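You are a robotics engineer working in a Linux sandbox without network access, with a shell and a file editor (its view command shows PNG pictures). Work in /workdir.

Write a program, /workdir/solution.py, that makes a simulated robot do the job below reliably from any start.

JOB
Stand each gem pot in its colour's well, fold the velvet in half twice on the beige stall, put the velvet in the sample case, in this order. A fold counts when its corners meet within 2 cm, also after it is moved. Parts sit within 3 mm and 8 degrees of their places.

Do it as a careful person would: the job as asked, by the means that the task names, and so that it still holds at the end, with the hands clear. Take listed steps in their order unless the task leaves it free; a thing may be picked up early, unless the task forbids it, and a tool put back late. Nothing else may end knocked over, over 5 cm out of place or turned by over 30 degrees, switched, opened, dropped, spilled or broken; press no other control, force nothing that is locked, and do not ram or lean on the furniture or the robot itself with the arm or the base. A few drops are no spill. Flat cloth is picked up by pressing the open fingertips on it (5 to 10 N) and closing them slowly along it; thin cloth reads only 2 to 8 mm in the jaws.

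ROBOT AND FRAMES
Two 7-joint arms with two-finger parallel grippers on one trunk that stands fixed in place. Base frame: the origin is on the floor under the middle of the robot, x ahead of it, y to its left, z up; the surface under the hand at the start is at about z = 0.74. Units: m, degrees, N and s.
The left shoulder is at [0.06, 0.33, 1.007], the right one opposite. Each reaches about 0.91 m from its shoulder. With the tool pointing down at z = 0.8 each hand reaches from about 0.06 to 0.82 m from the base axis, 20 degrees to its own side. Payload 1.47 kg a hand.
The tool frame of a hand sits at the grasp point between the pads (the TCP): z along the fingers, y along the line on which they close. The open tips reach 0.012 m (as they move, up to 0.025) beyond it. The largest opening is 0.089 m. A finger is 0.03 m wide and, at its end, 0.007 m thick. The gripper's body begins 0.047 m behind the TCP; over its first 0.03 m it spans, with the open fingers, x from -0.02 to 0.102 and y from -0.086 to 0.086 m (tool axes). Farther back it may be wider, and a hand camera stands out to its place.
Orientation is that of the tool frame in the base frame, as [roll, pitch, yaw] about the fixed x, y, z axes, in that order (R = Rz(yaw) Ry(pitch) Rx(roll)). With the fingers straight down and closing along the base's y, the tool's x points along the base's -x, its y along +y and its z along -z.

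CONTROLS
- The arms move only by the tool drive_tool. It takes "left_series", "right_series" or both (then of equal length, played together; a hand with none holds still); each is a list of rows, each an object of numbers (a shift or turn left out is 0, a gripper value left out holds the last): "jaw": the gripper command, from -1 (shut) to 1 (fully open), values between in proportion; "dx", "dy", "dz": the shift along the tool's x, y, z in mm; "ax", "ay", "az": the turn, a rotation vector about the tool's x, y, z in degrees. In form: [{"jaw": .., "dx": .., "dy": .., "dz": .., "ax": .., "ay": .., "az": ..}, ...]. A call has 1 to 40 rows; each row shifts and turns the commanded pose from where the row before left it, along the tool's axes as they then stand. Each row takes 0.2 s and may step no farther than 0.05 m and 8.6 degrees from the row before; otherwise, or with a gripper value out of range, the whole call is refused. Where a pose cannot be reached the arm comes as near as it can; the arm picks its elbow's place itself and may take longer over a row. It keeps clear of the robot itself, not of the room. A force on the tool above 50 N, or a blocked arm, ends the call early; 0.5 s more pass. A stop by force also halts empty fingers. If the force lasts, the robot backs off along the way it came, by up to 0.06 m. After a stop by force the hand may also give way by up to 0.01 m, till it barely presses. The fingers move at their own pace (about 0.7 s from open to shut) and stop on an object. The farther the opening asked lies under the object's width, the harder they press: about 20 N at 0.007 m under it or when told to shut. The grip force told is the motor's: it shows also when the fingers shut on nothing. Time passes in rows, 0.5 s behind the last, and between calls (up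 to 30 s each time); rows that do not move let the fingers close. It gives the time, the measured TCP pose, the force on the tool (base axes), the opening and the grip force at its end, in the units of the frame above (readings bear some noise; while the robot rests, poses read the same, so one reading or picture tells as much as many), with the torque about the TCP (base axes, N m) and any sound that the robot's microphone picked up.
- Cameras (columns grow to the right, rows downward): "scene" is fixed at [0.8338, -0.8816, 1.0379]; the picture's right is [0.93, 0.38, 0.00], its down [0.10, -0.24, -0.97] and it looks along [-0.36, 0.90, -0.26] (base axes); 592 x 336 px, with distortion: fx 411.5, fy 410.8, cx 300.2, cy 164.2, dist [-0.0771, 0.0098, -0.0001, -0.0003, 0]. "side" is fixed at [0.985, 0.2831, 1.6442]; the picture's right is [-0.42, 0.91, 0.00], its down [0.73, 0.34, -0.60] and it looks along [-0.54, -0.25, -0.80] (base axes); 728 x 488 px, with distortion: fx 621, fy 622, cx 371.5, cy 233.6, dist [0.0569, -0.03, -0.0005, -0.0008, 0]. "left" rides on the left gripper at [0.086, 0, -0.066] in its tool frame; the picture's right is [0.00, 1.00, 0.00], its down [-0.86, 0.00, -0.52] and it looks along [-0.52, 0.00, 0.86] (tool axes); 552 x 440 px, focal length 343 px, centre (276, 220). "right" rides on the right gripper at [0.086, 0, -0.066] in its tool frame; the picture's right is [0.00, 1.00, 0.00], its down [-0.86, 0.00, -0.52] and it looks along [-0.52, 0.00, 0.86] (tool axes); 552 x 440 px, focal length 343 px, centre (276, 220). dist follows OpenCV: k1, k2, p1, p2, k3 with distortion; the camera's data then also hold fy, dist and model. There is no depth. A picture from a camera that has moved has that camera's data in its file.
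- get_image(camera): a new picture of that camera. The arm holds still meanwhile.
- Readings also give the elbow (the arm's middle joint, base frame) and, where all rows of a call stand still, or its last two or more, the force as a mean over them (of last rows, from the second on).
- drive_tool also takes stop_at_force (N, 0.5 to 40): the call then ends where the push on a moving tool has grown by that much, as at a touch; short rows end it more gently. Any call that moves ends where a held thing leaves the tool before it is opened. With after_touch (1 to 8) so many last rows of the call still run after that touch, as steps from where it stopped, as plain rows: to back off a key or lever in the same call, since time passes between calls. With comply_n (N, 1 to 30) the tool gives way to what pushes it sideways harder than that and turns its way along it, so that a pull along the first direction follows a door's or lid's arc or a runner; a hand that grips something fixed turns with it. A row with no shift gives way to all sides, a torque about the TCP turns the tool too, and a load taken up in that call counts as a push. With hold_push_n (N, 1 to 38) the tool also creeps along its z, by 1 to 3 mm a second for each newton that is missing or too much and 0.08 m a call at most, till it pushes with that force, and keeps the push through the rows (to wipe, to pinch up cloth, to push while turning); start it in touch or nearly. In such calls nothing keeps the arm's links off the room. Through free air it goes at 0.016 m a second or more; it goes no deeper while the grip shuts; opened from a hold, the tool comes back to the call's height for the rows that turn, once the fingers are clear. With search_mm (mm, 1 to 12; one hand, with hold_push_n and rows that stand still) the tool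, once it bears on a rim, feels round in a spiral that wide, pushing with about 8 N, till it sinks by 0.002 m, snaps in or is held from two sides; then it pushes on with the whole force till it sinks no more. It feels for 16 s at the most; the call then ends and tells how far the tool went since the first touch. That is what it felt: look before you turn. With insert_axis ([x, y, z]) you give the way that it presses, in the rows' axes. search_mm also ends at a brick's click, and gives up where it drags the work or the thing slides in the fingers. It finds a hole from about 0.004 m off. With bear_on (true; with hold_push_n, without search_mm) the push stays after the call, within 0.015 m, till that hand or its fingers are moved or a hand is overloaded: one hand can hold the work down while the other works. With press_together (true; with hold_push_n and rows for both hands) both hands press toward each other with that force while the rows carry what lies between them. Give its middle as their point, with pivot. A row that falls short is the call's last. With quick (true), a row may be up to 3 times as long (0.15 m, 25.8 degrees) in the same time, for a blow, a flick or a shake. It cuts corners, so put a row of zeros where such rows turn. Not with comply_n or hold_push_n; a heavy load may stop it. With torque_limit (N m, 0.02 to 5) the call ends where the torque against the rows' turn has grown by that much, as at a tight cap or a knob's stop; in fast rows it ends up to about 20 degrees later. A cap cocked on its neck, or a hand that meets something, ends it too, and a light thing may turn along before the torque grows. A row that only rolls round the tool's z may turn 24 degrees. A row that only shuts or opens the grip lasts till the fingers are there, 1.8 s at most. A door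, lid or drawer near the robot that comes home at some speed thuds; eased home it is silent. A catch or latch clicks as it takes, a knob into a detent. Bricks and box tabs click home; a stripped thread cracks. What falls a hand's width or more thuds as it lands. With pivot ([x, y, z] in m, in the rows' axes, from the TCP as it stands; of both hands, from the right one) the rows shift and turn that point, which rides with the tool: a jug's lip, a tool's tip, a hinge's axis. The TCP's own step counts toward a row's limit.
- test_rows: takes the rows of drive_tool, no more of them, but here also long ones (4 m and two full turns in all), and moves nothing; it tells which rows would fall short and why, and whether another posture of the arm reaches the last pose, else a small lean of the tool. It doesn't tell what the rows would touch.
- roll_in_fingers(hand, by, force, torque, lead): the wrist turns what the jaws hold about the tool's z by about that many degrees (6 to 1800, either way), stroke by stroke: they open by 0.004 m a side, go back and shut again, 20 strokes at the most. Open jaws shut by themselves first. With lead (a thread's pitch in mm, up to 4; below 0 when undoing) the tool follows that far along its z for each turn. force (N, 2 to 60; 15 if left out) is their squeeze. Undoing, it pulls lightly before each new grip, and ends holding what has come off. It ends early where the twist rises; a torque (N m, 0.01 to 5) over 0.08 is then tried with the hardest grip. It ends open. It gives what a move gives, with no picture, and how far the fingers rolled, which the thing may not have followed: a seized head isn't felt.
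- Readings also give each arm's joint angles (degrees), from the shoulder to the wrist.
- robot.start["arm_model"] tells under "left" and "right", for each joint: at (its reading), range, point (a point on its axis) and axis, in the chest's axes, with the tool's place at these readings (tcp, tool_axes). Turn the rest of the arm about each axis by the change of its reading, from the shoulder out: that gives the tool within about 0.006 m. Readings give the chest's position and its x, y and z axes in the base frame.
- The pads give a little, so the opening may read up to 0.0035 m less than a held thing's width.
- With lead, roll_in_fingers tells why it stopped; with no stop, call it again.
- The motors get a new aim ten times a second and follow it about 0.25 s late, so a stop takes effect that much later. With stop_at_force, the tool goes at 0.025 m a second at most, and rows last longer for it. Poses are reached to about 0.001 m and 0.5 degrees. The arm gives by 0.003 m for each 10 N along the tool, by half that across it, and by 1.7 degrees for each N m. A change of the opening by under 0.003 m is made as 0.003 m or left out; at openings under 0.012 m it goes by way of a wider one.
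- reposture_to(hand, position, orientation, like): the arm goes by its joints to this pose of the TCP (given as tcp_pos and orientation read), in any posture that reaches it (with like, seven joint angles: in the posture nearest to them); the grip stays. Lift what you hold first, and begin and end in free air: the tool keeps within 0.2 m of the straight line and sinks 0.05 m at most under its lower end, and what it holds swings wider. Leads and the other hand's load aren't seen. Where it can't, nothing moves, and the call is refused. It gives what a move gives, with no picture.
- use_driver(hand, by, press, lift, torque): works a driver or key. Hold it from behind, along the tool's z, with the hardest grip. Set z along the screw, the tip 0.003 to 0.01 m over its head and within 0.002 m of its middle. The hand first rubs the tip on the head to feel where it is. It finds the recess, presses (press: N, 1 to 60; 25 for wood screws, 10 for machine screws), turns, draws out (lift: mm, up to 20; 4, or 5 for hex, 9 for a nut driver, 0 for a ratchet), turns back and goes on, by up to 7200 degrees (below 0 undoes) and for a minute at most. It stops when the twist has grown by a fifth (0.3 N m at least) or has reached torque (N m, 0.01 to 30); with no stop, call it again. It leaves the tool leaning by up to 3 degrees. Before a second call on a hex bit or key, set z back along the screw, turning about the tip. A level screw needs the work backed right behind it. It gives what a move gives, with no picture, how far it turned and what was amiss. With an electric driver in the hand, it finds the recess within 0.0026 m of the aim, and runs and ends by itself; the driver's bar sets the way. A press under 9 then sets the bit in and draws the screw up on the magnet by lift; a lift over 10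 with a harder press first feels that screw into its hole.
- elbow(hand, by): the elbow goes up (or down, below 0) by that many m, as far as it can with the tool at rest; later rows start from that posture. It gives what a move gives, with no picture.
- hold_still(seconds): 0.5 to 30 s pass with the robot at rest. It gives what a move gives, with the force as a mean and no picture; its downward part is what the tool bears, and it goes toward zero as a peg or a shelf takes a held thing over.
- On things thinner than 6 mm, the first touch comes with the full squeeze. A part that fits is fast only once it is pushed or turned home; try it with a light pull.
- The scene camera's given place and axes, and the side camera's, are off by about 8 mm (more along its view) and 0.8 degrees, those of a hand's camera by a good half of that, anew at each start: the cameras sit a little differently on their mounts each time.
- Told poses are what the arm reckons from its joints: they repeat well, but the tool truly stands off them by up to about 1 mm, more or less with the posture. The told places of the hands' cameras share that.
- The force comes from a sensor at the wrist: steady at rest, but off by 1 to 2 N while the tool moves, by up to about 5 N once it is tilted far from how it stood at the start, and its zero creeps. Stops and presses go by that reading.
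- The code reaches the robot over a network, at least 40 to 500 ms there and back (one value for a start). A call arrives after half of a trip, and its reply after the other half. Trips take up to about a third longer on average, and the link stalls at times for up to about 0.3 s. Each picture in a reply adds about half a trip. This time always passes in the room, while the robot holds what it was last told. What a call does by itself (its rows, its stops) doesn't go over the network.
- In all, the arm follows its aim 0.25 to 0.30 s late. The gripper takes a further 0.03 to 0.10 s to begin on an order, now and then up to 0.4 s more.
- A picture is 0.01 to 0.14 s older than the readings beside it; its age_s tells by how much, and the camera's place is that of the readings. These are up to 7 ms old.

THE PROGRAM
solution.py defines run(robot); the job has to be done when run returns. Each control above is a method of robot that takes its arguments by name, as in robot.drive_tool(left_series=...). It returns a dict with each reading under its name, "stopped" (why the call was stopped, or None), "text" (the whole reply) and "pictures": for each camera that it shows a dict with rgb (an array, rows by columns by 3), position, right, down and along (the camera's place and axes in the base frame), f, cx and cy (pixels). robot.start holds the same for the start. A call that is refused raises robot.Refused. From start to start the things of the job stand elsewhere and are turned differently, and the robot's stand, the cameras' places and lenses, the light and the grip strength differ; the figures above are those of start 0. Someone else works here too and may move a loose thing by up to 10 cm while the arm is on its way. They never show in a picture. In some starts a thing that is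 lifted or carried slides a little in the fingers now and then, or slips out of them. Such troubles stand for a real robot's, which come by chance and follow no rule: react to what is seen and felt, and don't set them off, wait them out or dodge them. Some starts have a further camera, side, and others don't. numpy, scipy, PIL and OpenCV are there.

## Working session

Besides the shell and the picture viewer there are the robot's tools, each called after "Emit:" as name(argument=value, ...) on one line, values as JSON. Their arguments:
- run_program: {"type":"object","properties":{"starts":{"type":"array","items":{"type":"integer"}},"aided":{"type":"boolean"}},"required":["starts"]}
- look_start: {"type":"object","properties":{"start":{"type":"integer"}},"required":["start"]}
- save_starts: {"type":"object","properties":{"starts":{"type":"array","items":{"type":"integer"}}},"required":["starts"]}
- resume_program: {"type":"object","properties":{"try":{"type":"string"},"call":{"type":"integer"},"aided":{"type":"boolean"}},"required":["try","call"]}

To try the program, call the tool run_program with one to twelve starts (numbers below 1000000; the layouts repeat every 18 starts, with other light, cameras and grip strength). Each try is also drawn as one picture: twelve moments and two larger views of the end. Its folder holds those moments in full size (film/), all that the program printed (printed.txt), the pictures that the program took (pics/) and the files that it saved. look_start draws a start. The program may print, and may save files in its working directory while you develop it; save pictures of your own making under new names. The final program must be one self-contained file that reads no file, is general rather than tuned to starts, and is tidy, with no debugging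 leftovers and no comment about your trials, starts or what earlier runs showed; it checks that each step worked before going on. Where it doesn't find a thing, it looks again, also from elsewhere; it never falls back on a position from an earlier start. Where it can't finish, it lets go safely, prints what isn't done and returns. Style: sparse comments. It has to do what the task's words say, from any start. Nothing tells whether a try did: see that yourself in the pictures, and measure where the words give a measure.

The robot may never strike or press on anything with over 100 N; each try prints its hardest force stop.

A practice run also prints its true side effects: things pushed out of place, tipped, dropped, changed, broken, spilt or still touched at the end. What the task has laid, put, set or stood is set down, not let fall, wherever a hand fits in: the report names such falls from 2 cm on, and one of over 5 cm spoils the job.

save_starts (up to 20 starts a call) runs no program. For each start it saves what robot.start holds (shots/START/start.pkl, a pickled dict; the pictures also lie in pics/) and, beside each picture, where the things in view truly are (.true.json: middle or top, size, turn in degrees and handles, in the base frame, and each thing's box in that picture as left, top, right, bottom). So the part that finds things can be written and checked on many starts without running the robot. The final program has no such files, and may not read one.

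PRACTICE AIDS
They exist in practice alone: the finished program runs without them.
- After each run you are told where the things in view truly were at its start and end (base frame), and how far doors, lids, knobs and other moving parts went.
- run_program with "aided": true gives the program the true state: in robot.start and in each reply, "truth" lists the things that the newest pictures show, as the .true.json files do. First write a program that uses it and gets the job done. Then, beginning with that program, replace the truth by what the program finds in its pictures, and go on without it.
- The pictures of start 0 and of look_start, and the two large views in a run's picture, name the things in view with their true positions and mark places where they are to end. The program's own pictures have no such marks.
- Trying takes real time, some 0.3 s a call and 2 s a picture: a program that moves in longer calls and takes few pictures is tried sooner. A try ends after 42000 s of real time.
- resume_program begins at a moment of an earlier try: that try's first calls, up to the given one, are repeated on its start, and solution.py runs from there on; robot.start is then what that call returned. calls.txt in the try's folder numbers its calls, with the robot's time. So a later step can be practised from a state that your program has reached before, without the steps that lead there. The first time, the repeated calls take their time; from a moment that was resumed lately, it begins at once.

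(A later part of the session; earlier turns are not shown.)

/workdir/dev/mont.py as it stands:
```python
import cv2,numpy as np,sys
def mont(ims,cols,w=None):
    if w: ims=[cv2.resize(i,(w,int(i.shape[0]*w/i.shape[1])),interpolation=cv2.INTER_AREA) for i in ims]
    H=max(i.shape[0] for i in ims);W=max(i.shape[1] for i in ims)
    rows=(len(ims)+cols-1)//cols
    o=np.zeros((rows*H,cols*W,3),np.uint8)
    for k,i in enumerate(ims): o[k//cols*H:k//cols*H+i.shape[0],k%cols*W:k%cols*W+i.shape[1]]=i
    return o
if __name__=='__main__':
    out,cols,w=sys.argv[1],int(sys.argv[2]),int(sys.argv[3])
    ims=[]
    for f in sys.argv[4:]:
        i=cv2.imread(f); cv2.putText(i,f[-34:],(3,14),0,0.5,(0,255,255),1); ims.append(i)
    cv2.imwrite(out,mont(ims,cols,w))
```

Emit:
run_program(starts=[0,3,7,9,10,11,16,17], aided=true)

```text
start 0: the program ran to its end; ended at 445 s after 202 calls; force stops 0; side effects: none; picture: runs/044_start0/film.png
truly, at the start (base frame, m): red gem pot middle [0.438, -0.116, 0.757], turned 13.0 degrees; yellow gem pot middle [0.518, -0.004, 0.757], turned 174.0 degrees; green gem pot middle [0.558, -0.113, 0.757], turned 95.0 degrees; blue gem pot middle [0.67, -0.032, 0.757], turned -133.0 degrees; black gem pot middle [0.489, -0.057, 0.757], turned 158.0 degrees; velvet middle [0.636, 0.237, 0.74], its own corners [[0.438, 0.367, 0.741], [0.506, 0.05, 0.741], [0.823, 0.112, 0.742], [0.755, 0.428, 0.741]], 100% lying open; beige stall top [0.735, 0.01, 0.74], turned -90.0 degrees; sample case top [0.63, -0.305, 0.746], turned -90.0 degrees; sample case middle [0.598, -0.305, 0.755], turned -90.0 degrees
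truly, at the end (base frame, m): red gem pot middle [0.487, -0.211, 0.763], turned -33.0 degrees; yellow gem pot middle [0.487, -0.257, 0.763], turned 173.0 degrees; green gem pot middle [0.487, -0.305, 0.763], turned 94.0 degrees; blue gem pot middle [0.486, -0.352, 0.763], turned -133.0 degrees; black gem pot middle [0.487, -0.398, 0.763], turned 157.0 degrees; velvet middle [0.637, -0.301, 0.758], its own corners [[0.696, -0.214, 0.759], [0.691, -0.23, 0.747], [0.702, -0.22, 0.757], [0.695, -0.217, 0.758]], 22% lying open; beige stall top [0.735, 0.01, 0.74], turned -90.0 degrees; sample case top [0.63, -0.305, 0.746], turned -90.0 degrees; sample case middle [0.598, -0.305, 0.755], turned -90.0 degrees

start 3: the program ran to its end; ended at 359 s after 166 calls; force stops 0; side effects: none; picture: runs/044_start3/film.png
truly, at the start (base frame, m): red gem pot middle [0.69, -0.01, 0.757], turned -22.0 degrees; yellow gem pot middle [0.434, -0.118, 0.757], turned -145.0 degrees; green gem pot middle [0.633, -0.008, 0.757], turned -17.0 degrees; blue gem pot middle [0.638, -0.117, 0.757], turned 22.0 degrees; black gem pot middle [0.579, -0.045, 0.757], turned 1.0 degrees; velvet middle [0.672, 0.196, 0.74], its own corners [[0.459, 0.299, 0.741], [0.568, -0.006, 0.741], [0.874, 0.097, 0.742], [0.765, 0.401, 0.741]], 100% lying open; beige stall top [0.735, 0.01, 0.74], turned -90.0 degrees; sample case top [0.63, -0.305, 0.746], turned -90.0 degrees; sample case middle [0.598, -0.305, 0.755], turned -90.0 degrees
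truly, at the end (base frame, m): red gem pot middle [0.69, -0.01, 0.757], turned -22.0 degrees; yellow gem pot middle [0.629, -0.316, 0.763], turned 151.0 degrees; green gem pot middle [0.633, -0.008, 0.757], turned -17.0 degrees; blue gem pot middle [0.638, -0.117, 0.757], turned 22.0 degrees; black gem pot middle [0.579, -0.045, 0.757], turned 1.0 degrees; velvet middle [0.672, 0.196, 0.74], its own corners [[0.459, 0.299, 0.741], [0.568, -0.006, 0.741], [0.874, 0.097, 0.742], [0.765, 0.401, 0.741]], 100% lying open; beige stall top [0.735, 0.01, 0.74], turned -90.0 degrees; sample case top [0.63, -0.305, 0.746], turned -90.0 degrees; sample case middle [0.598, -0.305, 0.755], turned -90.0 degrees
Not done: standing the gem pots in their wells, the first fold, the second fold, putting the velvet in the case (the yellow pot could not be stood in its well).

start 7: the program ran to its end; ended at 367 s after 171 calls; force stops 0; side effects: none; picture: runs/044_start7/film.png
truly, at the start (base frame, m): red gem pot middle [0.553, -0.074, 0.757], turned -138.0 degrees; yellow gem pot middle [0.466, -0.109, 0.757], turned 13.0 degrees; green gem pot middle [0.491, -0.2, 0.757], turned -8.0 degrees; blue gem pot middle [0.371, -0.101, 0.757], turned 75.0 degrees; black gem pot middle [0.612, -0.198, 0.757], turned -77.0 degrees; velvet middle [0.481, 0.211, 0.74], its own corners [[0.383, 0.426, 0.741], [0.272, 0.122, 0.741], [0.573, 0.006, 0.741], [0.684, 0.309, 0.741]], 100% lying open; beige stall top [0.585, -0.04, 0.74], turned -90.0 degrees; sample case top [0.48, -0.355, 0.746], turned -90.0 degrees; sample case middle [0.448, -0.355, 0.755], turned -90.0 degrees
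truly, at the end (base frame, m): red gem pot middle [0.337, -0.26, 0.763], turned -137.0 degrees; yellow gem pot middle [0.338, -0.307, 0.763], turned 13.0 degrees; green gem pot middle [0.338, -0.355, 0.763], turned -7.0 degrees; blue gem pot middle [0.338, -0.401, 0.763], turned 75.0 degrees; black gem pot middle [0.338, -0.448, 0.763], turned -78.0 degrees; velvet middle [0.483, -0.348, 0.754], its own corners [[0.555, -0.27, 0.751], [0.554, -0.278, 0.747], [0.559, -0.276, 0.748], [0.554, -0.277, 0.749]], 25% lying open; beige stall top [0.585, -0.04, 0.74], turned -90.0 degrees; sample case top [0.481, -0.355, 0.746], turned -90.0 degrees; sample case middle [0.449, -0.355, 0.755], turned -90.0 degrees

start 9: the program ran to its end; ended at 364 s after 174 calls; force stops 0; side effects: none; picture: runs/044_start9/film.png
truly, at the start (base frame, m): red gem pot middle [0.432, -0.128, 0.757], turned -156.0 degrees; yellow gem pot middle [0.352, -0.126, 0.757], turned -168.0 degrees; green gem pot middle [0.574, -0.14, 0.757], turned 99.0 degrees; blue gem pot middle [0.51, -0.064, 0.757], turned 76.0 degrees; black gem pot middle [0.608, -0.013, 0.757], turned 110.0 degrees; velvet middle [0.461, 0.228, 0.74], its own corners [[0.289, 0.391, 0.741], [0.3, 0.067, 0.741], [0.623, 0.072, 0.742], [0.612, 0.395, 0.741]], 100% lying open; beige stall top [0.635, 0.01, 0.74], turned -90.0 degrees; sample case top [0.53, -0.305, 0.746], turned -90.0 degrees; sample case middle [0.498, -0.305, 0.755], turned -90.0 degrees
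truly, at the end (base frame, m): red gem pot middle [0.391, -0.209, 0.763], turned -156.0 degrees; yellow gem pot middle [0.391, -0.257, 0.763], turned -170.0 degrees; green gem pot middle [0.389, -0.303, 0.763], turned 98.0 degrees; blue gem pot middle [0.388, -0.35, 0.763], turned 77.0 degrees; black gem pot middle [0.387, -0.397, 0.763], turned 110.0 degrees; velvet middle [0.531, -0.298, 0.755], its own corners [[0.604, -0.224, 0.749], [0.566, -0.231, 0.747], [0.607, -0.225, 0.747], [0.603, -0.228, 0.748]], 24% lying open; beige stall top [0.635, 0.01, 0.74], turned -90.0 degrees; sample case top [0.532, -0.306, 0.746], turned -91.0 degrees; sample case middle [0.5, -0.305, 0.755], turned -91.0 degrees

start 10: the program ran to its end; ended at 558 s after 234 calls; force stops 0; side effects: none; picture: runs/044_start10/film.png
truly, at the start (base frame, m): red gem pot middle [0.687, 0.049, 0.757], turned -117.0 degrees; yellow gem pot middle [0.487, -0.008, 0.757], turned -77.0 degrees; green gem pot middle [0.338, -0.052, 0.757], turned 94.0 degrees; blue gem pot middle [0.422, 0.111, 0.757], turned 75.0 degrees; black gem pot middle [0.508, 0.088, 0.757], turned -22.0 degrees; velvet middle [0.495, 0.316, 0.74], its own corners [[0.314, 0.468, 0.741], [0.344, 0.146, 0.741], [0.666, 0.17, 0.742], [0.636, 0.492, 0.741]], 100% lying open; beige stall top [0.635, 0.11, 0.74], turned -90.0 degrees; sample case top [0.53, -0.205, 0.746], turned -90.0 degrees; sample case middle [0.498, -0.205, 0.755], turned -90.0 degrees
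truly, at the end (base frame, m): red gem pot middle [0.391, -0.108, 0.763], turned 151.0 degrees; yellow gem pot middle [0.389, -0.155, 0.763], turned -80.0 degrees; green gem pot middle [0.388, -0.202, 0.763], turned 91.0 degrees; blue gem pot middle [0.385, -0.249, 0.763], turned -108.0 degrees; black gem pot middle [0.382, -0.297, 0.763], turned -25.0 degrees; velvet middle [0.533, -0.203, 0.755], its own corners [[0.605, -0.135, 0.751], [0.602, -0.125, 0.747], [0.607, -0.121, 0.749], [0.602, -0.138, 0.749]], 25% lying open; beige stall top [0.635, 0.11, 0.74], turned -90.0 degrees; sample case top [0.53, -0.209, 0.746], turned -93.0 degrees; sample case middle [0.498, -0.208, 0.755], turned -93.0 degrees

start 11: the program ran to its end; ended at 548 s after 253 calls; force stops 0; side effects: none; picture: runs/044_start11/film.png
truly, at the start (base frame, m): red gem pot middle [0.476, -0.143, 0.757], turned 96.0 degrees; yellow gem pot middle [0.624, -0.115, 0.757], turned 88.0 degrees; green gem pot middle [0.696, -0.133, 0.757], turned -112.0 degrees; blue gem pot middle [0.484, -0.073, 0.757], turned 152.0 degrees; black gem pot middle [0.414, -0.119, 0.757], turned -70.0 degrees; velvet middle [0.598, 0.193, 0.74], its own corners [[0.482, 0.399, 0.741], [0.397, 0.087, 0.741], [0.707, -0.004, 0.742], [0.792, 0.308, 0.741]], 100% lying open; beige stall top [0.685, -0.04, 0.74], turned -90.0 degrees; sample case top [0.58, -0.355, 0.746], turned -90.0 degrees; sample case middle [0.548, -0.355, 0.755], turned -90.0 degrees
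truly, at the end (base frame, m): red gem pot middle [0.436, -0.261, 0.763], turned 98.0 degrees; yellow gem pot middle [0.436, -0.308, 0.763], turned 88.0 degrees; green gem pot middle [0.437, -0.355, 0.763], turned 170.0 degrees; blue gem pot middle [0.436, -0.402, 0.763], turned 151.0 degrees; black gem pot middle [0.437, -0.449, 0.763], turned -72.0 degrees; velvet middle [0.581, -0.346, 0.756], its own corners [[0.646, -0.269, 0.75], [0.645, -0.275, 0.747], [0.648, -0.27, 0.748], [0.645, -0.274, 0.749]], 23% lying open; beige stall top [0.685, -0.04, 0.74], turned -90.0 degrees; sample case top [0.58, -0.355, 0.746], turned -90.0 degrees; sample case middle [0.548, -0.355, 0.755], turned -90.0 degrees

start 16: the program ran to its end; ended at 267 s after 125 calls; force stops 0; side effects: none; picture: runs/044_start16/film.png
truly, at the start (base frame, m): red gem pot middle [0.765, -0.116, 0.757], turned 177.0 degrees; yellow gem pot middle [0.702, -0.055, 0.757], turned -60.0 degrees; green gem pot middle [0.598, -0.038, 0.757], turned -23.0 degrees; blue gem pot middle [0.571, -0.097, 0.757], turned -174.0 degrees; black gem pot middle [0.5, -0.081, 0.757], turned 59.0 degrees; velvet middle [0.617, 0.24, 0.74], its own corners [[0.425, 0.378, 0.741], [0.479, 0.059, 0.741], [0.799, 0.108, 0.742], [0.744, 0.426, 0.741]], 100% lying open; beige stall top [0.735, 0.01, 0.74], turned -90.0 degrees; sample case top [0.63, -0.305, 0.746], turned -90.0 degrees; sample case middle [0.598, -0.305, 0.755], turned -90.0 degrees
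truly, at the end (base frame, m): red gem pot middle [0.49, -0.209, 0.763], turned 86.0 degrees; yellow gem pot middle [0.49, -0.256, 0.763], turned -100.0 degrees; green gem pot middle [0.488, -0.305, 0.763], turned -27.0 degrees; blue gem pot middle [0.489, -0.351, 0.763], turned -175.0 degrees; black gem pot middle [0.489, -0.397, 0.763], turned 58.0 degrees; velvet middle [0.617, 0.24, 0.74], its own corners [[0.425, 0.378, 0.741], [0.479, 0.059, 0.741], [0.799, 0.108, 0.742], [0.744, 0.426, 0.741]], 100% lying open; beige stall top [0.735, 0.01, 0.74], turned -90.0 degrees; sample case top [0.632, -0.305, 0.746], turned -90.0 degrees; sample case middle [0.6, -0.305, 0.755], turned -90.0 degrees
Not done: standing the gem pots in their wells, the first fold, the second fold, putting the velvet in the case (not every pot is seen in its well).

start 17: the program ran to its end; ended at 460 s after 227 calls; force stops 1, the hardest at 55 N; side effects: none; picture: runs/044_start17/film.png
truly, at the start (base frame, m): red gem pot middle [0.493, -0.046, 0.757], turned 62.0 degrees; yellow gem pot middle [0.39, -0.025, 0.757], turned 92.0 degrees; green gem pot middle [0.594, -0.034, 0.757], turned -29.0 degrees; blue gem pot middle [0.445, 0.013, 0.757], turned -120.0 degrees; black gem pot middle [0.614, 0.036, 0.757], turned 121.0 degrees; velvet middle [0.574, 0.282, 0.74], its own corners [[0.436, 0.473, 0.741], [0.387, 0.154, 0.741], [0.705, 0.099, 0.742], [0.754, 0.418, 0.741]], 100% lying open; beige stall top [0.685, 0.06, 0.74], turned -90.0 degrees; sample case top [0.58, -0.255, 0.746], turned -90.0 degrees; sample case middle [0.548, -0.255, 0.755], turned -90.0 degrees
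truly, at the end (base frame, m): red gem pot middle [0.442, -0.157, 0.763], turned 62.0 degrees; yellow gem pot middle [0.442, -0.204, 0.763], turned 92.0 degrees; green gem pot middle [0.442, -0.252, 0.763], turned -29.0 degrees; blue gem pot middle [0.442, -0.298, 0.763], turned -118.0 degrees; black gem pot middle [0.442, -0.346, 0.763], turned 122.0 degrees; velvet middle [0.574, 0.282, 0.74], its own corners [[0.436, 0.473, 0.741], [0.387, 0.154, 0.741], [0.705, 0.099, 0.742], [0.754, 0.418, 0.741]], 100% lying open; beige stall top [0.685, 0.06, 0.74], turned -90.0 degrees; sample case top [0.585, -0.252, 0.746], turned -90.0 degrees; sample case middle [0.553, -0.252, 0.755], turned -90.0 degrees
Not done: standing the gem pots in their wells, the first fold, the second fold, putting the velvet in the case (a hand ran into something).
```

```bash
cd /workdir && echo == 3; grep -v "^   cand" runs/044_start3/notes.txt | head -16 | cut -c1-170;  grep -v "^   cand" runs/044_start3/notes.txt | tail -5 | cut -c1-170; for s in 16 17; do echo == $s; grep -A30 -m1 "in well red" runs/044_start$s/notes.txt | cut -c1-170 | head -24; done; tail -5 runs/044_start17/notes.txt | cut -c1-200; tail -8 runs/044_start17/log.txt | cut -c1-120; for s in 0 7 9 10 11; do echo == $s; grep -A20 " open" runs/044_start$s/notes.txt | cut -c1-200; done
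```

```text
== 3
rims [-101, 922, 0] 180.0 90.3
yellow -90 0 lid [-0.6, -0.9] 0.56 moved 3
  fit yellow [432, -118, 757] tilt 1 to 51 share 0 | err [-2, 0, 0] [-2, 0, 0] true tilt 0 yaw -145.0
yellow -90 0 lid [-0.8, -0.8] 0.6 moved 1
  fit yellow [428, -116, 757] tilt 23 to -9 share 0 | err [-6, 2, 0] [-6, 2, 0] true tilt 0 yaw -145.0
  righting 23 -> 0 -90 12 [ 0.  0. -1.]
   turned ([4, -1, 23], 23) 0.0295   cand [631, -317, 768] 0.76 tilt 12 share 0.7
  fit yellow [631, -313, 762] tilt 12 to -127 share 0 | err [0, 4, -1] [-1, 2, 0] true tilt 0 yaw 135.0
yellow -90 0 lid [-0.3, -0.1] 0.53 moved 2
  fit yellow [631, -315, 762] tilt 6 to 151 share 0 | err [0, 2, -1] [-1, 2, 0] true tilt 0 yaw 135.0
yellow -90 0 lid [-0.2, -0.1] 0.53 moved 2
  fit yellow [631, -311, 762] tilt 20 to -98 share 0 | err [0, 6, -1] [0, 6, -1] true tilt 0 yaw 135.0
  righting 20 -> 0 -90 12 [ 0.  0. -1.]
   turned ([-4, 0, 21], 20) 0.03   cand [630, -317, 768] 0.77 tilt 14 share 0.73
  fit yellow [629, -312, 762] tilt 14 to -114 share 0 | err [0, 4, -1] [-1, 2, 0] true tilt 0 yaw 151.0
yellow -90 0 lid [-0.1, -0.4] 0.56 moved 2
yellow -90 0 lid [-0.3, 0.1] 0.53 moved 2
  fit yellow [629, -314, 761] tilt 9 to -168 share 0 | err [0, 2, -2] [-1, 1, 0] true tilt 0 yaw 151.0
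yellow -90 0 lid [0.1, -0.5] 0.56 moved 2
  fit yellow [629, -313, 762] tilt 10 to -104 share 0 | err [0, 3, -1] [-1, 1, 0] true tilt 0 yaw 151.0
Not done: standing the gem pots in their wells, the first fold, the second fold, putting the velvet in the case (the yellow pot could not be stood in its well).
== 16
  in well red [(1.4, 0.58), (1.5, 0.6), (1.4, 1.0)]
  in well yellow [(1.0, 1.0), (0.9, 0.62), (3.4, 0.27)]
  in well green [(1.7, 0.51), (4.9, 0.18), (3.0, 0.31)]
  in well blue [(1.2, 0.53), (4.6, 0.2), (0.9, 0.56)]
  in well black [(0.9, 0.69), (3.3, 0.29), (3.0, 0.58)]
  in well green [(2.2, 0.64), (1.8, 0.51), (2.9, 0.36)]
  in well red [(1.6, 0.62), (1.7, 0.62), (1.3, 1.0)]
  in well yellow [(0.6, 0.98), (0.7, 0.62), (3.3, 0.24)]
  in well green [(2.1, 0.56), (4.8, 0.18), (3.5, 0.36)]
  in well blue [(1.6, 0.53), (4.7, 0.2), (0.9, 0.51)]
  in well black [(0.5, 0.67), (3.4, 0.31), (3.0, 0.6)]
  in well green [(1.8, 0.6), (1.5, 0.49), (3.3, 0.36)]
  in well red [(1.0, 0.6), (1.5, 0.67), (1.4, 1.0)]
  in well yellow [(0.9, 0.98), (0.7, 0.62), (3.7, 0.31)]
  in well green [(1.8, 0.56), (7.0, 0.18), (3.3, 0.38)]
  in well blue [(1.1, 0.56), (5.0, 0.2), (1.0, 0.49)]
  in well black [(0.8, 0.64), (3.4, 0.31), (3.1, 0.58)]
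Not done: standing the gem pots in their wells, the first fold, the second fold, putting the velvet in the case (not every pot is seen in its well).
== 17
  in well red [(2.3, 0.58), (1.8, 0.6), (0.7, 1.0)]
  in well yellow [(1.0, 0.87), (0.7, 0.62), (0.6, 0.58)]
  in well green [(3.0, 0.51), (7.0, 0.22), (1.1, 0.47)]
  in well blue [(2.6, 0.51), (5.1, 0.51), (3.1, 0.49)]
  in well black [(5.0, 0.98), (5.5, 0.36), (5.9, 0.53)]
  in well black [(5.3, 0.27), (7.0, 0.13), (5.6, 0.58)]
   cand [443, -350, 774] 0.63 tilt 11 share 0.27
  in well black [(2.2, 0.27), (6.7, 0.16), (5.8, 0.64)]
   cand [435, -347, 768] 0.5 tilt 15 share 0.22
   cand [456, -346, 792] 0.2 tilt 38 share 0.3
  in well black [(7.0, 0.6), (5.1, 0.18), (6.0, 0.6)]
   cand [438, -351, 768] 0.68 tilt 12 share 0.4
  fit black [443, -345, 751] tilt 12 to -157 share 0 | err [2, 3, -16] [0, 2, -16] true tilt 14 yaw 122.0
  in well black [(5.1, 0.24), (6.1, 0.13), (5.8, 0.56)]
   cand [444, -349, 774] 0.54 tilt 10 share 0.28
  in well black [(4.5, 0.36), (4.5, 0.27), (9.9, 0.0)]
   cand [424, -342, 774] 0.28 tilt 41 share 0.51
  fit black [436, -347, 766] tilt 41 to -165 share 0 | err [-5, 1, -1] [-5, 1, -1] true tilt 14 yaw 122.0
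  in well black [(5.6, 0.38), (6.6, 0.18), (5.4, 0.6)]
   cand [444, -350, 780] 0.72 tilt 11 share 0.31
   cand [454, -287, 768] 0.14 tilt 143 share 0.2
   cand [529, -116, 756] 0.17 tilt 117 share 0.28
   cand [336, 48, 798] 0.15 tilt 102 share 0.17
   cand [484, -117, 756] 0.14 tilt 126 share 0.47
  fit black [707, -167, 726] tilt 79 to 1 share 0 | err [266, 181, -41] [266, 181, -39] true tilt 14 yaw 122.0
  righting 90 -> 90 -90 -10 [ 0.  0. -1.]
   astray right [711, -167, 775] [0, 0, 18] 0.4
   STOP 455.6 stopped in row 2 (right hand): the force on the tool passed its limit at 55 N (the readings are from after the
Not done: standing the gem pots in their wells, the first fold, the second fold, putting the velvet in the case (a hand ran into something).
256.6 right 6 [441, -351, 790] [3.6, -2.0, -8.6] 30 {'hold_push_n': 8, 'search_mm': 4, 'insert_axis': [-0.00174532836589
257.9 right 2 [441, -351, 790] [0.0, 0.0, 0.0] 42 {}
258.9 right 2 [440, -351, 870] [-0.4, -0.1, -0.0] 42 {}
262.4 right 2 [437, -278, 921] [0.1, -1.1, -0.4] 89 {}
454.6 right 3 [710, -166, 807] [-0.3, 0.4, -0.1] 46 {}
455.6 right 2 [711, -167, 794] [0.1, 0.2, 18.2] 42 {}
456.7 right 2 [710, -166, 869] [-0.6, 0.2, -1.0] 46 {}
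460.4 right 2 [360, -550, 990] [0.0, 0.2, 0.1] 89 {}
== 0
  open [315, 320, 323, 319] [-1, 0, 0] -0.3
  widths [2.0, 2.0] | free o[0,-1] l[-7,-6] top 16
  fold 1 [322, 157, 328, 155] 320 1.01
  over [0, -3] 0.4 way -84 took 2.7 | free s[1,-3,4,-2] t[1,-1,-2,2] SP 7 top 31
  fold 2 [152, 162, 158, 169] 320 1.03
  over [-1, -1] -0.1 way -79 took 4.1 | held s[3,-1,-3,1] t[-1,3,-5,2] SP 9 | free s[6,-10,0,3] t[0,5,-6,1] SP 21 top 35
  fold 2 [173, 139, 154, 139] 320 0.91
  in bay [92, 99, 0]
== 7
  open [321, 320, 321, 320] [0, 0, 0] 0.2
  widths [1.9, 1.9] | free o[-3,0] l[-6,-6] top 16
  fold 1 [321, 157, 326, 157] 319 1.0
  over [-3, -1] 0.4 way -90 took 2.4 | free s[0,-2,3,-1] t[3,0,0,-2] SP 7 top 30
  fold 2 [155, 160, 157, 172] 319 1.04
  over [1, -1] 2.0 way -90 took 3.6 | held s[-1,2,1,-2] t[2,2,-4,1] SP 20 | free s[5,-3,-1,-2] t[1,2,-3,2] SP 9 top 27
  fold 2 [171, 142, 156, 143] 319 0.98
  in bay [95, 91, 0]
== 9
  open [320, 320, 320, 319] [-1, 1, 0] -0.0
  widths [2.0, 2.0] | free o[-1,-1] l[-7,-7] top 16
  fold 1 [320, 157, 327, 155] 319 1.01
  over [-1, 0] 0.5 way -90 took 2.3 | free s[0,-3,3,-1] t[1,1,0,-2] SP 6 top 29
  fold 2 [154, 159, 159, 168] 319 1.03
   STOP 314.6 stopped in row 4 (left hand): the held thing left the tool; the commanded pose is now the measured one
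  over [-1, 0] 0.0 way -90 took 3.5 | held s[1,1,0,-3] t[-1,3,-4,1] SP 15 | free s[3,-4,2,-1] t[-9,29,-12,-8] SP 41 top 28
  fold 2 [170, 143, 155, 144] 319 0.99
  in bay [92, 92, 0]
== 10
  open [321, 319, 321, 320] [0, -2, 0] 0.2
  widths [2.1, 2.1] | free o[-1,-1] l[-8,-7] top 16
  fold 1 [322, 158, 329, 156] 318 1.01
  over [3, -1] 2.6 way -70 took 2.7 | free s[1,-3,4,-2] t[-8,8,8,-9] SP 18 top 28
  fold 2 [166, 158, 159, 171] 318 1.07
  over [-5, 0] -0.4 way -70 took 4.0 | held s[-8,9,7,-8] t[-3,4,-4,2] SP 18 | free s[-5,5,9,-8] t[-1,2,-3,2] SP 18 top 30
  fold 2 [171, 131, 167, 148] 318 1.0
  in bay [97, 94, 0]
== 11
  open [321, 319, 322, 320] [-1, 0, 0] -0.0
  widths [1.9, 1.9] | free o[-1,-1] l[-5,-5] top 16
  fold 1 [317, 157, 325, 157] 319 1.0
  over [-2, 0] 0.5 way -90 took 2.3 | free s[1,-2,3,-1] t[1,2,0,-3] SP 7 top 29
  fold 2 [155, 159, 160, 169] 319 1.02
   STOP 493.8 stopped in row 4 (left hand): the held thing left the tool; the commanded pose is now the measured one
  over [1, 0] 0.5 way -90 took 3.4 | held s[1,1,0,-3] t[-1,2,-2,1] SP 9 | free s[3,-3,2,-2] t[0,1,-2,1] SP 7 top 36
  fold 2 [160, 135, 143, 143] 319 0.9
  in bay [93, 87, 0]
```

```bash
cd /workdir/runs && python3 /workdir/dev/mont.py /workdir/dev/m.png 5 380 $(for s in 9 0 7; do ls 044_start$s/pics/*.png | tail -7 | sed -n '2,3p;5,7p'; done)
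```

```text
(no output)
```

View /workdir/dev/m.png

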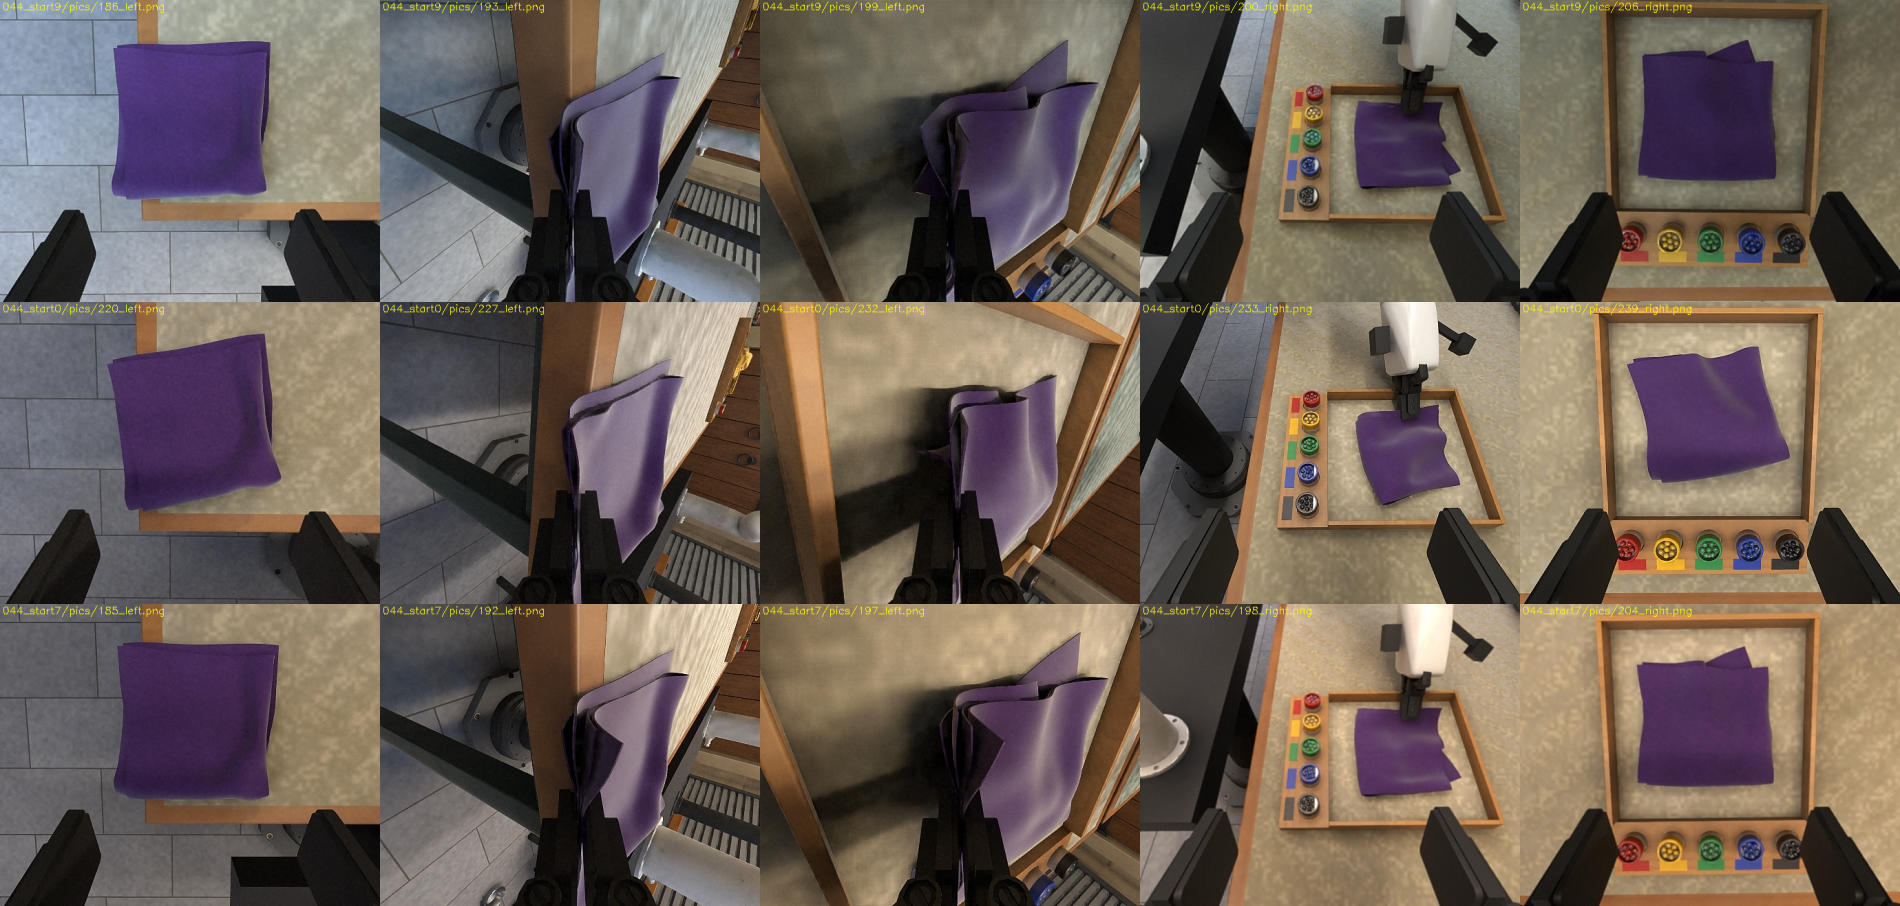

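```bash
cd /workdir && ls && cat dev/b.sh && wc -l src/*.py && cat src/a_head.py src/b_rig.py
```

```text
__pycache__
dev
pics
runs
shots
solution.py
src
start0
#!/bin/bash
# usage: b.sh [extra files]   (debug build)
cd /workdir; cat src/*.py dev/dbg.py "$@" > solution.py; python3 -m py_compile solution.py
   72 src/a_head.py
  199 src/b_rig.py
  156 src/c_view.py
  341 src/d_find.py
  347 src/e_pots.py
  279 src/f_velvet.py
   20 src/g_main.py
 1414 total
"""Stands the gem pots in their wells, folds the velvet twice and lays it in the sample case."""
import contextlib
import itertools

import cv2
import numpy as np
from scipy import ndimage
from scipy.optimize import least_squares, linear_sum_assignment
from scipy.spatial.transform import Rotation as Rot

HANDS = ('left', 'right')
SIDE = {'left': 1, 'right': -1}
TABLE = 0.74
OPEN = 0.089
UP = np.array([0., 0., 1.])
CAM_AT = np.array([0.086, 0., -0.066])
CAM_AXES = Rot.from_matrix([[0, -0.854, -0.52], [1, 0, 0], [0, -0.52, 0.854]])


class Trouble(Exception):
    pass


# ---------------------------------------------------------------- geometry

def unit(v):
    v = np.asarray(v, float)
    return v / np.linalg.norm(v)


def at(p, z=0.):
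    return np.array([p[0], p[1], z], float)


def heading(v):
    return float(np.degrees(np.arctan2(v[1], v[0])))


def toward(angle):
    return np.array([np.cos(np.radians(angle)), np.sin(np.radians(angle)), 0.])


def wrap(angle, period=360):
    return (angle + period / 2) % period - period / 2


def gap(p, q):
    return float(np.hypot(p[0] - q[0], p[1] - q[1]))


def spin(angle):
    return Rot.from_euler('z', angle, degrees=True)


def pointing(yaw, lean=0., way=None):
    """Tool pointing down with its camera side toward yaw; the fingertips lean toward way."""
    axis = toward((yaw if way is None else way) - 90)
    return Rot.from_rotvec(lean * axis, degrees=True) * spin(yaw) * Rot.from_euler('x', 180, degrees=True)


def tip_length(width):
    """How far the fingertips stand beyond the TCP; they swing on 55 mm links."""
    return np.sqrt(0.055 ** 2 - (width / 2 - 0.0085) ** 2) - 0.0292


def by_tips(p, R, width=0.):
    return np.asarray(p) - R.apply([0, 0, tip_length(width)])


def viewpoint(target, yaw, lean, distance):
    R = pointing(yaw, lean)
    return at(target, TABLE) - distance * (R * CAM_AXES).apply(UP) - R.apply(CAM_AT), R

# ---------------------------------------------------------------- moving

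class Arm:
    """Kinematics of one arm, for choosing poses and postures that it can take."""

    def __init__(self, model, chest):
        self.zero, self.limits = np.radians(model['at']), np.radians(model['range'])
        self.points, self.tcp = np.array(model['point']) + chest, np.array(model['tcp']) + chest
        self.axes = np.array([unit(a) for a in model['axis']])
        self.tool = np.array(model['tool_axes']).T
        self.shoulder = self.points[0]

    def forward(self, q):
        R, t, points, axes = np.eye(3), np.zeros(3), [], []
        turns = Rot.from_rotvec(self.axes * (q - self.zero)[:, None]).as_matrix()
        for point, axis, turn in zip(self.points, self.axes, turns):
            points.append(R @ point + t)
            axes.append(R @ axis)
            t, R = t + R @ (point - turn @ point), R @ turn
        return R @ self.tcp + t, R @ self.tool, np.array(points), np.array(axes)

    def solve(self, p, R):
        """Joint angles for a pose, with the elbow up as far as may be; None if out of reach."""
        R = R.as_matrix()
        wrist = p - 0.25 * R[:, 2] - self.shoulder
        if np.linalg.norm(wrist) > 0.697:
            return None
        for swivel in (0, 0.6, -0.6):
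            q = np.array([self.axes[0][2] * np.arctan2(wrist[1], wrist[0]) - swivel, 0.2, swivel, 2, 0, 0.9, 0])
            _, now, _, axes = self.forward(q)
            q[6] = np.arctan2(np.cross(now[:, 0], R[:, 0]) @ axes[6], now[:, 0] @ R[:, 0])
            for step in range(50):
                tcp, now, points, axes = self.forward(q)
                miss = np.r_[p - tcp, 0.3 * Rot.from_matrix(R @ now.T).as_rotvec()]
                if np.linalg.norm(miss) < 2e-4:
                    return np.degrees(q)
                keep = 0.1 * (step < 25)
                J = np.vstack([np.cross(axes, tcp - points).T, 0.3 * axes.T, keep * np.eye(7)[2]])
                d = np.linalg.solve(J.T @ J + 1e-4 * np.eye(7), J.T @ np.r_[miss, keep * (swivel - q[2])])
                q = np.clip(q + d * 0.4 / max(np.abs(d).max(), 0.4), self.limits[:, 0] + 0.05, self.limits[:, 1] - 0.05)
        return None


class Rig:
    """The robot, moved by poses in the base frame."""

    HIGH = TABLE + 0.13

    def __init__(self, robot):
        self.robot, self.state = robot, robot.start
        if 'left_tcp_pos' not in self.state: self.state = robot.hold_still(seconds=0.5)  #D
        chest = np.array(self.state['chest position'])
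        self.arms = {h: Arm(robot.start['arm_model'][h], chest) for h in HANDS}
        self.aim = {h: self.pose(h) for h in HANDS}
        self.mounts = {h: np.zeros(6) for h in HANDS}

    def pose(self, hand):
        return (np.array(self.state[hand + '_tcp_pos']),
                Rot.from_euler('xyz', self.state[hand + '_orientation'], degrees=True))

    def width(self, hand):
        return max(self.state[hand + '_width'], 0.)

    def holds(self, hand):
        return self.state[hand + '_grasp_force'] > 5 and self.width(hand) > 0.0012

    def reaches(self, hand, p, R):
        return self.arms[hand].solve(p, R) is not None

    @staticmethod
    def row(shift=(0, 0, 0), turn=(0, 0, 0), width=None):
        row = dict(zip(('dx', 'dy', 'dz', 'ax', 'ay', 'az'), map(float, [*np.multiply(shift, 1000), *turn])))
        if width is not None:
            row['jaw'] = float(np.clip(2 * width / OPEN - 1, -1, 1))
        return row

    def drive(self, rows, **options):
        """Plays the rows and tells why they were stopped, if they were."""
        self.state = self.robot.drive_tool(**{h + '_series': r for h, r in rows.items()}, **options)
        for hand in rows:
            p, R = self.aim[hand]
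            for r in rows[hand]:
                p = p + R.apply([r['dx'], r['dy'], r['dz']]) / 1000
                R = R * Rot.from_rotvec([r['ax'], r['ay'], r['az']], degrees=True)
            q, S = self.pose(hand)
            astray = np.linalg.norm(p - q) > 0.006 or (R.inv() * S).magnitude() > 0.04
            self.aim[hand] = (q, S) if astray or self.state['stopped'] or 'hold_push_n' in options else (p, R)
            open('log.txt', 'a').write(f"{self.state['time']} {hand} {len(rows[hand])} {mm(q)} {mm(q - p, 1)} {mm(self.width(hand))} {options}\n")  #D
            if np.linalg.norm(p - q) > 0.009 and not options: print('   astray', hand, mm(p), mm(q - p), round(np.degrees((R.inv() * S).magnitude()), 1))  #D
        if self.state['stopped'] and 'stop_at_force' not in options: print('   STOP', self.state['time'], self.state['stopped'][:110])  #D
        if 'passed its limit' in (self.state['stopped'] or ''):
            raise Trouble('a hand ran into something')
        return self.state['stopped']

    def follow(self, stations, step=0.04, turn=8., **options):
        """Straight from station to station; each maps hands to (place, attitude[, opening])."""
        last = dict(self.aim)
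        rows = {h: [] for h in stations[0]}
        for station in stations:
            moves = {h: (s[0] - last[h][0], (last[h][1].inv() * s[1]).as_rotvec(degrees=True)) for h, s in station.items()}
            n = int(max(max(np.linalg.norm(d) / step, np.linalg.norm(a) / turn) for d, a in moves.values())) + 1
            for h, (d, a) in moves.items():
                for k in range(n):
                    R = last[h][1] * Rot.from_rotvec(a * k / n, degrees=True)
                    rows[h].append(self.row(R.inv().apply(d / n), a / n, *station[h][2:]))
                last[h] = station[h][:2]
        for k in range(0, max(map(len, rows.values())), 40):
            if self.drive({h: r[k:k + 40] for h, r in rows.items()}, **options):
                break
        return self.state['stopped']

    def move(self, hand, *stations, **options):
        return self.follow([{hand: s} for s in stations], **options)

    def grip(self, hands, width, rows=2):
        return self.drive({h: [self.row(width=width)] * rows for h in hands})

    def trim(self, poses, within=0.0006):
        """Takes out what the arms are left off by after a move."""
        for _ in range(2):
            if all(gap(self.pose(h)[0], p) < within for h, (p, _) in poses.items()):
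                break
            self.aim.update({h: (self.pose(h)[0], self.aim[h][1]) for h in poses})
            self.follow([poses])
        self.aim.update({h: (self.pose(h)[0], self.aim[h][1]) for h in poses})

    def rise(self, hand, z=HIGH):
        for _ in range(2):
            p, R = self.aim[hand]
            if p[2] < z - 0.01:
                self.move(hand, (at(p, z), R))

    def travel(self, hand, p, R, width=OPEN):
        """Takes a hand to a pose by way of free air, into a good posture; an empty one opens to this width."""
        over = at(p, max(p[2], self.HIGH))
        joints = self.arms[hand].solve(over, R)
        if joints is None:
            return False
        self.rise(hand)
        try:
            self.state = self.robot.reposture_to(hand=hand, position=over.tolist(), like=joints.tolist(),
                                                 orientation=R.as_euler('xyz', degrees=True).tolist())
        except self.robot.Refused as why:  #D
            print('   refused', hand, mm(over), str(why)[:150]); return False  #D
        except self.robot.Refused:
            return False
        arrived = np.linalg.norm(self.pose(hand)[0] - over) < 0.006
        if not arrived: print('   travel short', hand, mm(over), self.state['stopped'])  #D
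        self.aim[hand] = (over, R) if arrived else self.pose(hand)
        if self.holds(hand) or abs(self.width(hand) - width) < 0.003:
            width = None
        if arrived and (p[2] < self.HIGH or width):
            return not self.move(hand, (p, R, width), (p, R, width))
        return arrived

    def park(self, hand):
        p = np.array([0.36, SIDE[hand] * 0.55, TABLE + 0.25])
        if gap(self.aim[hand][0], p) > 0.02:
            self.travel(hand, p, pointing(SIDE[hand] * 60))

    def set_down(self, hand):
        """Lowers what the hand holds till it touches, and lets go."""
        if self.holds(hand):
            p, R = self.aim[hand]
            self.move(hand, (at(p, min(p[2], TABLE + 0.028)), R), step=0.003, stop_at_force=3)
            self.move(hand, *[(*self.aim[hand], self.width(hand) + w) for w in (0.003, 0.003, 0.007, 0.013)])

    def withdraw(self):
        for hand in HANDS:
            with contextlib.suppress(Trouble, self.robot.Refused):
                self.set_down(hand)
        for hand in HANDS:
            with contextlib.suppress(Trouble, self.robot.Refused):
                self.park(hand)

    def picture(self, camera):
        picture = self.robot.get_image(camera=camera)['pictures'][camera]
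        if camera in HANDS:
            return View(picture, camera, self.width(camera), self.mounts[camera])
        return View(picture)

    def look(self, hand, target, yaw, lean, distance):
        """A picture with the target in its middle, from this side or the nearest that can be reached."""
        for turn, tilt in ((0, 0), (0, -12), (0, 12), (30, 0), (-30, 0), (60, 0), (-60, 0), (-yaw, 45 - lean)):
            p, R = viewpoint(target, yaw + turn, lean + tilt, distance)
            if np.linalg.norm(p - self.aim[hand][0]) < 0.005 or self.travel(hand, p, R):
                return [self.picture(hand)]
        return []

    def look_round(self, hand, target, distance):
        """Up to three pictures of the target from well apart."""
        views = []
        for yaw, lean in ((-90, 0), (0, 0), (90, 0), (45, 58), (-45, 58), (0, 30), (-140, 0), (140, 0)):
            p, R = viewpoint(target, yaw, lean, distance)
            apart = all(np.linalg.norm(p + R.apply(CAM_AT) - view.eye) > 0.4 * distance for view in views)
            if len(views) < 3 and apart and self.travel(hand, p, R):
                views.append(self.picture(hand))
        return views
```

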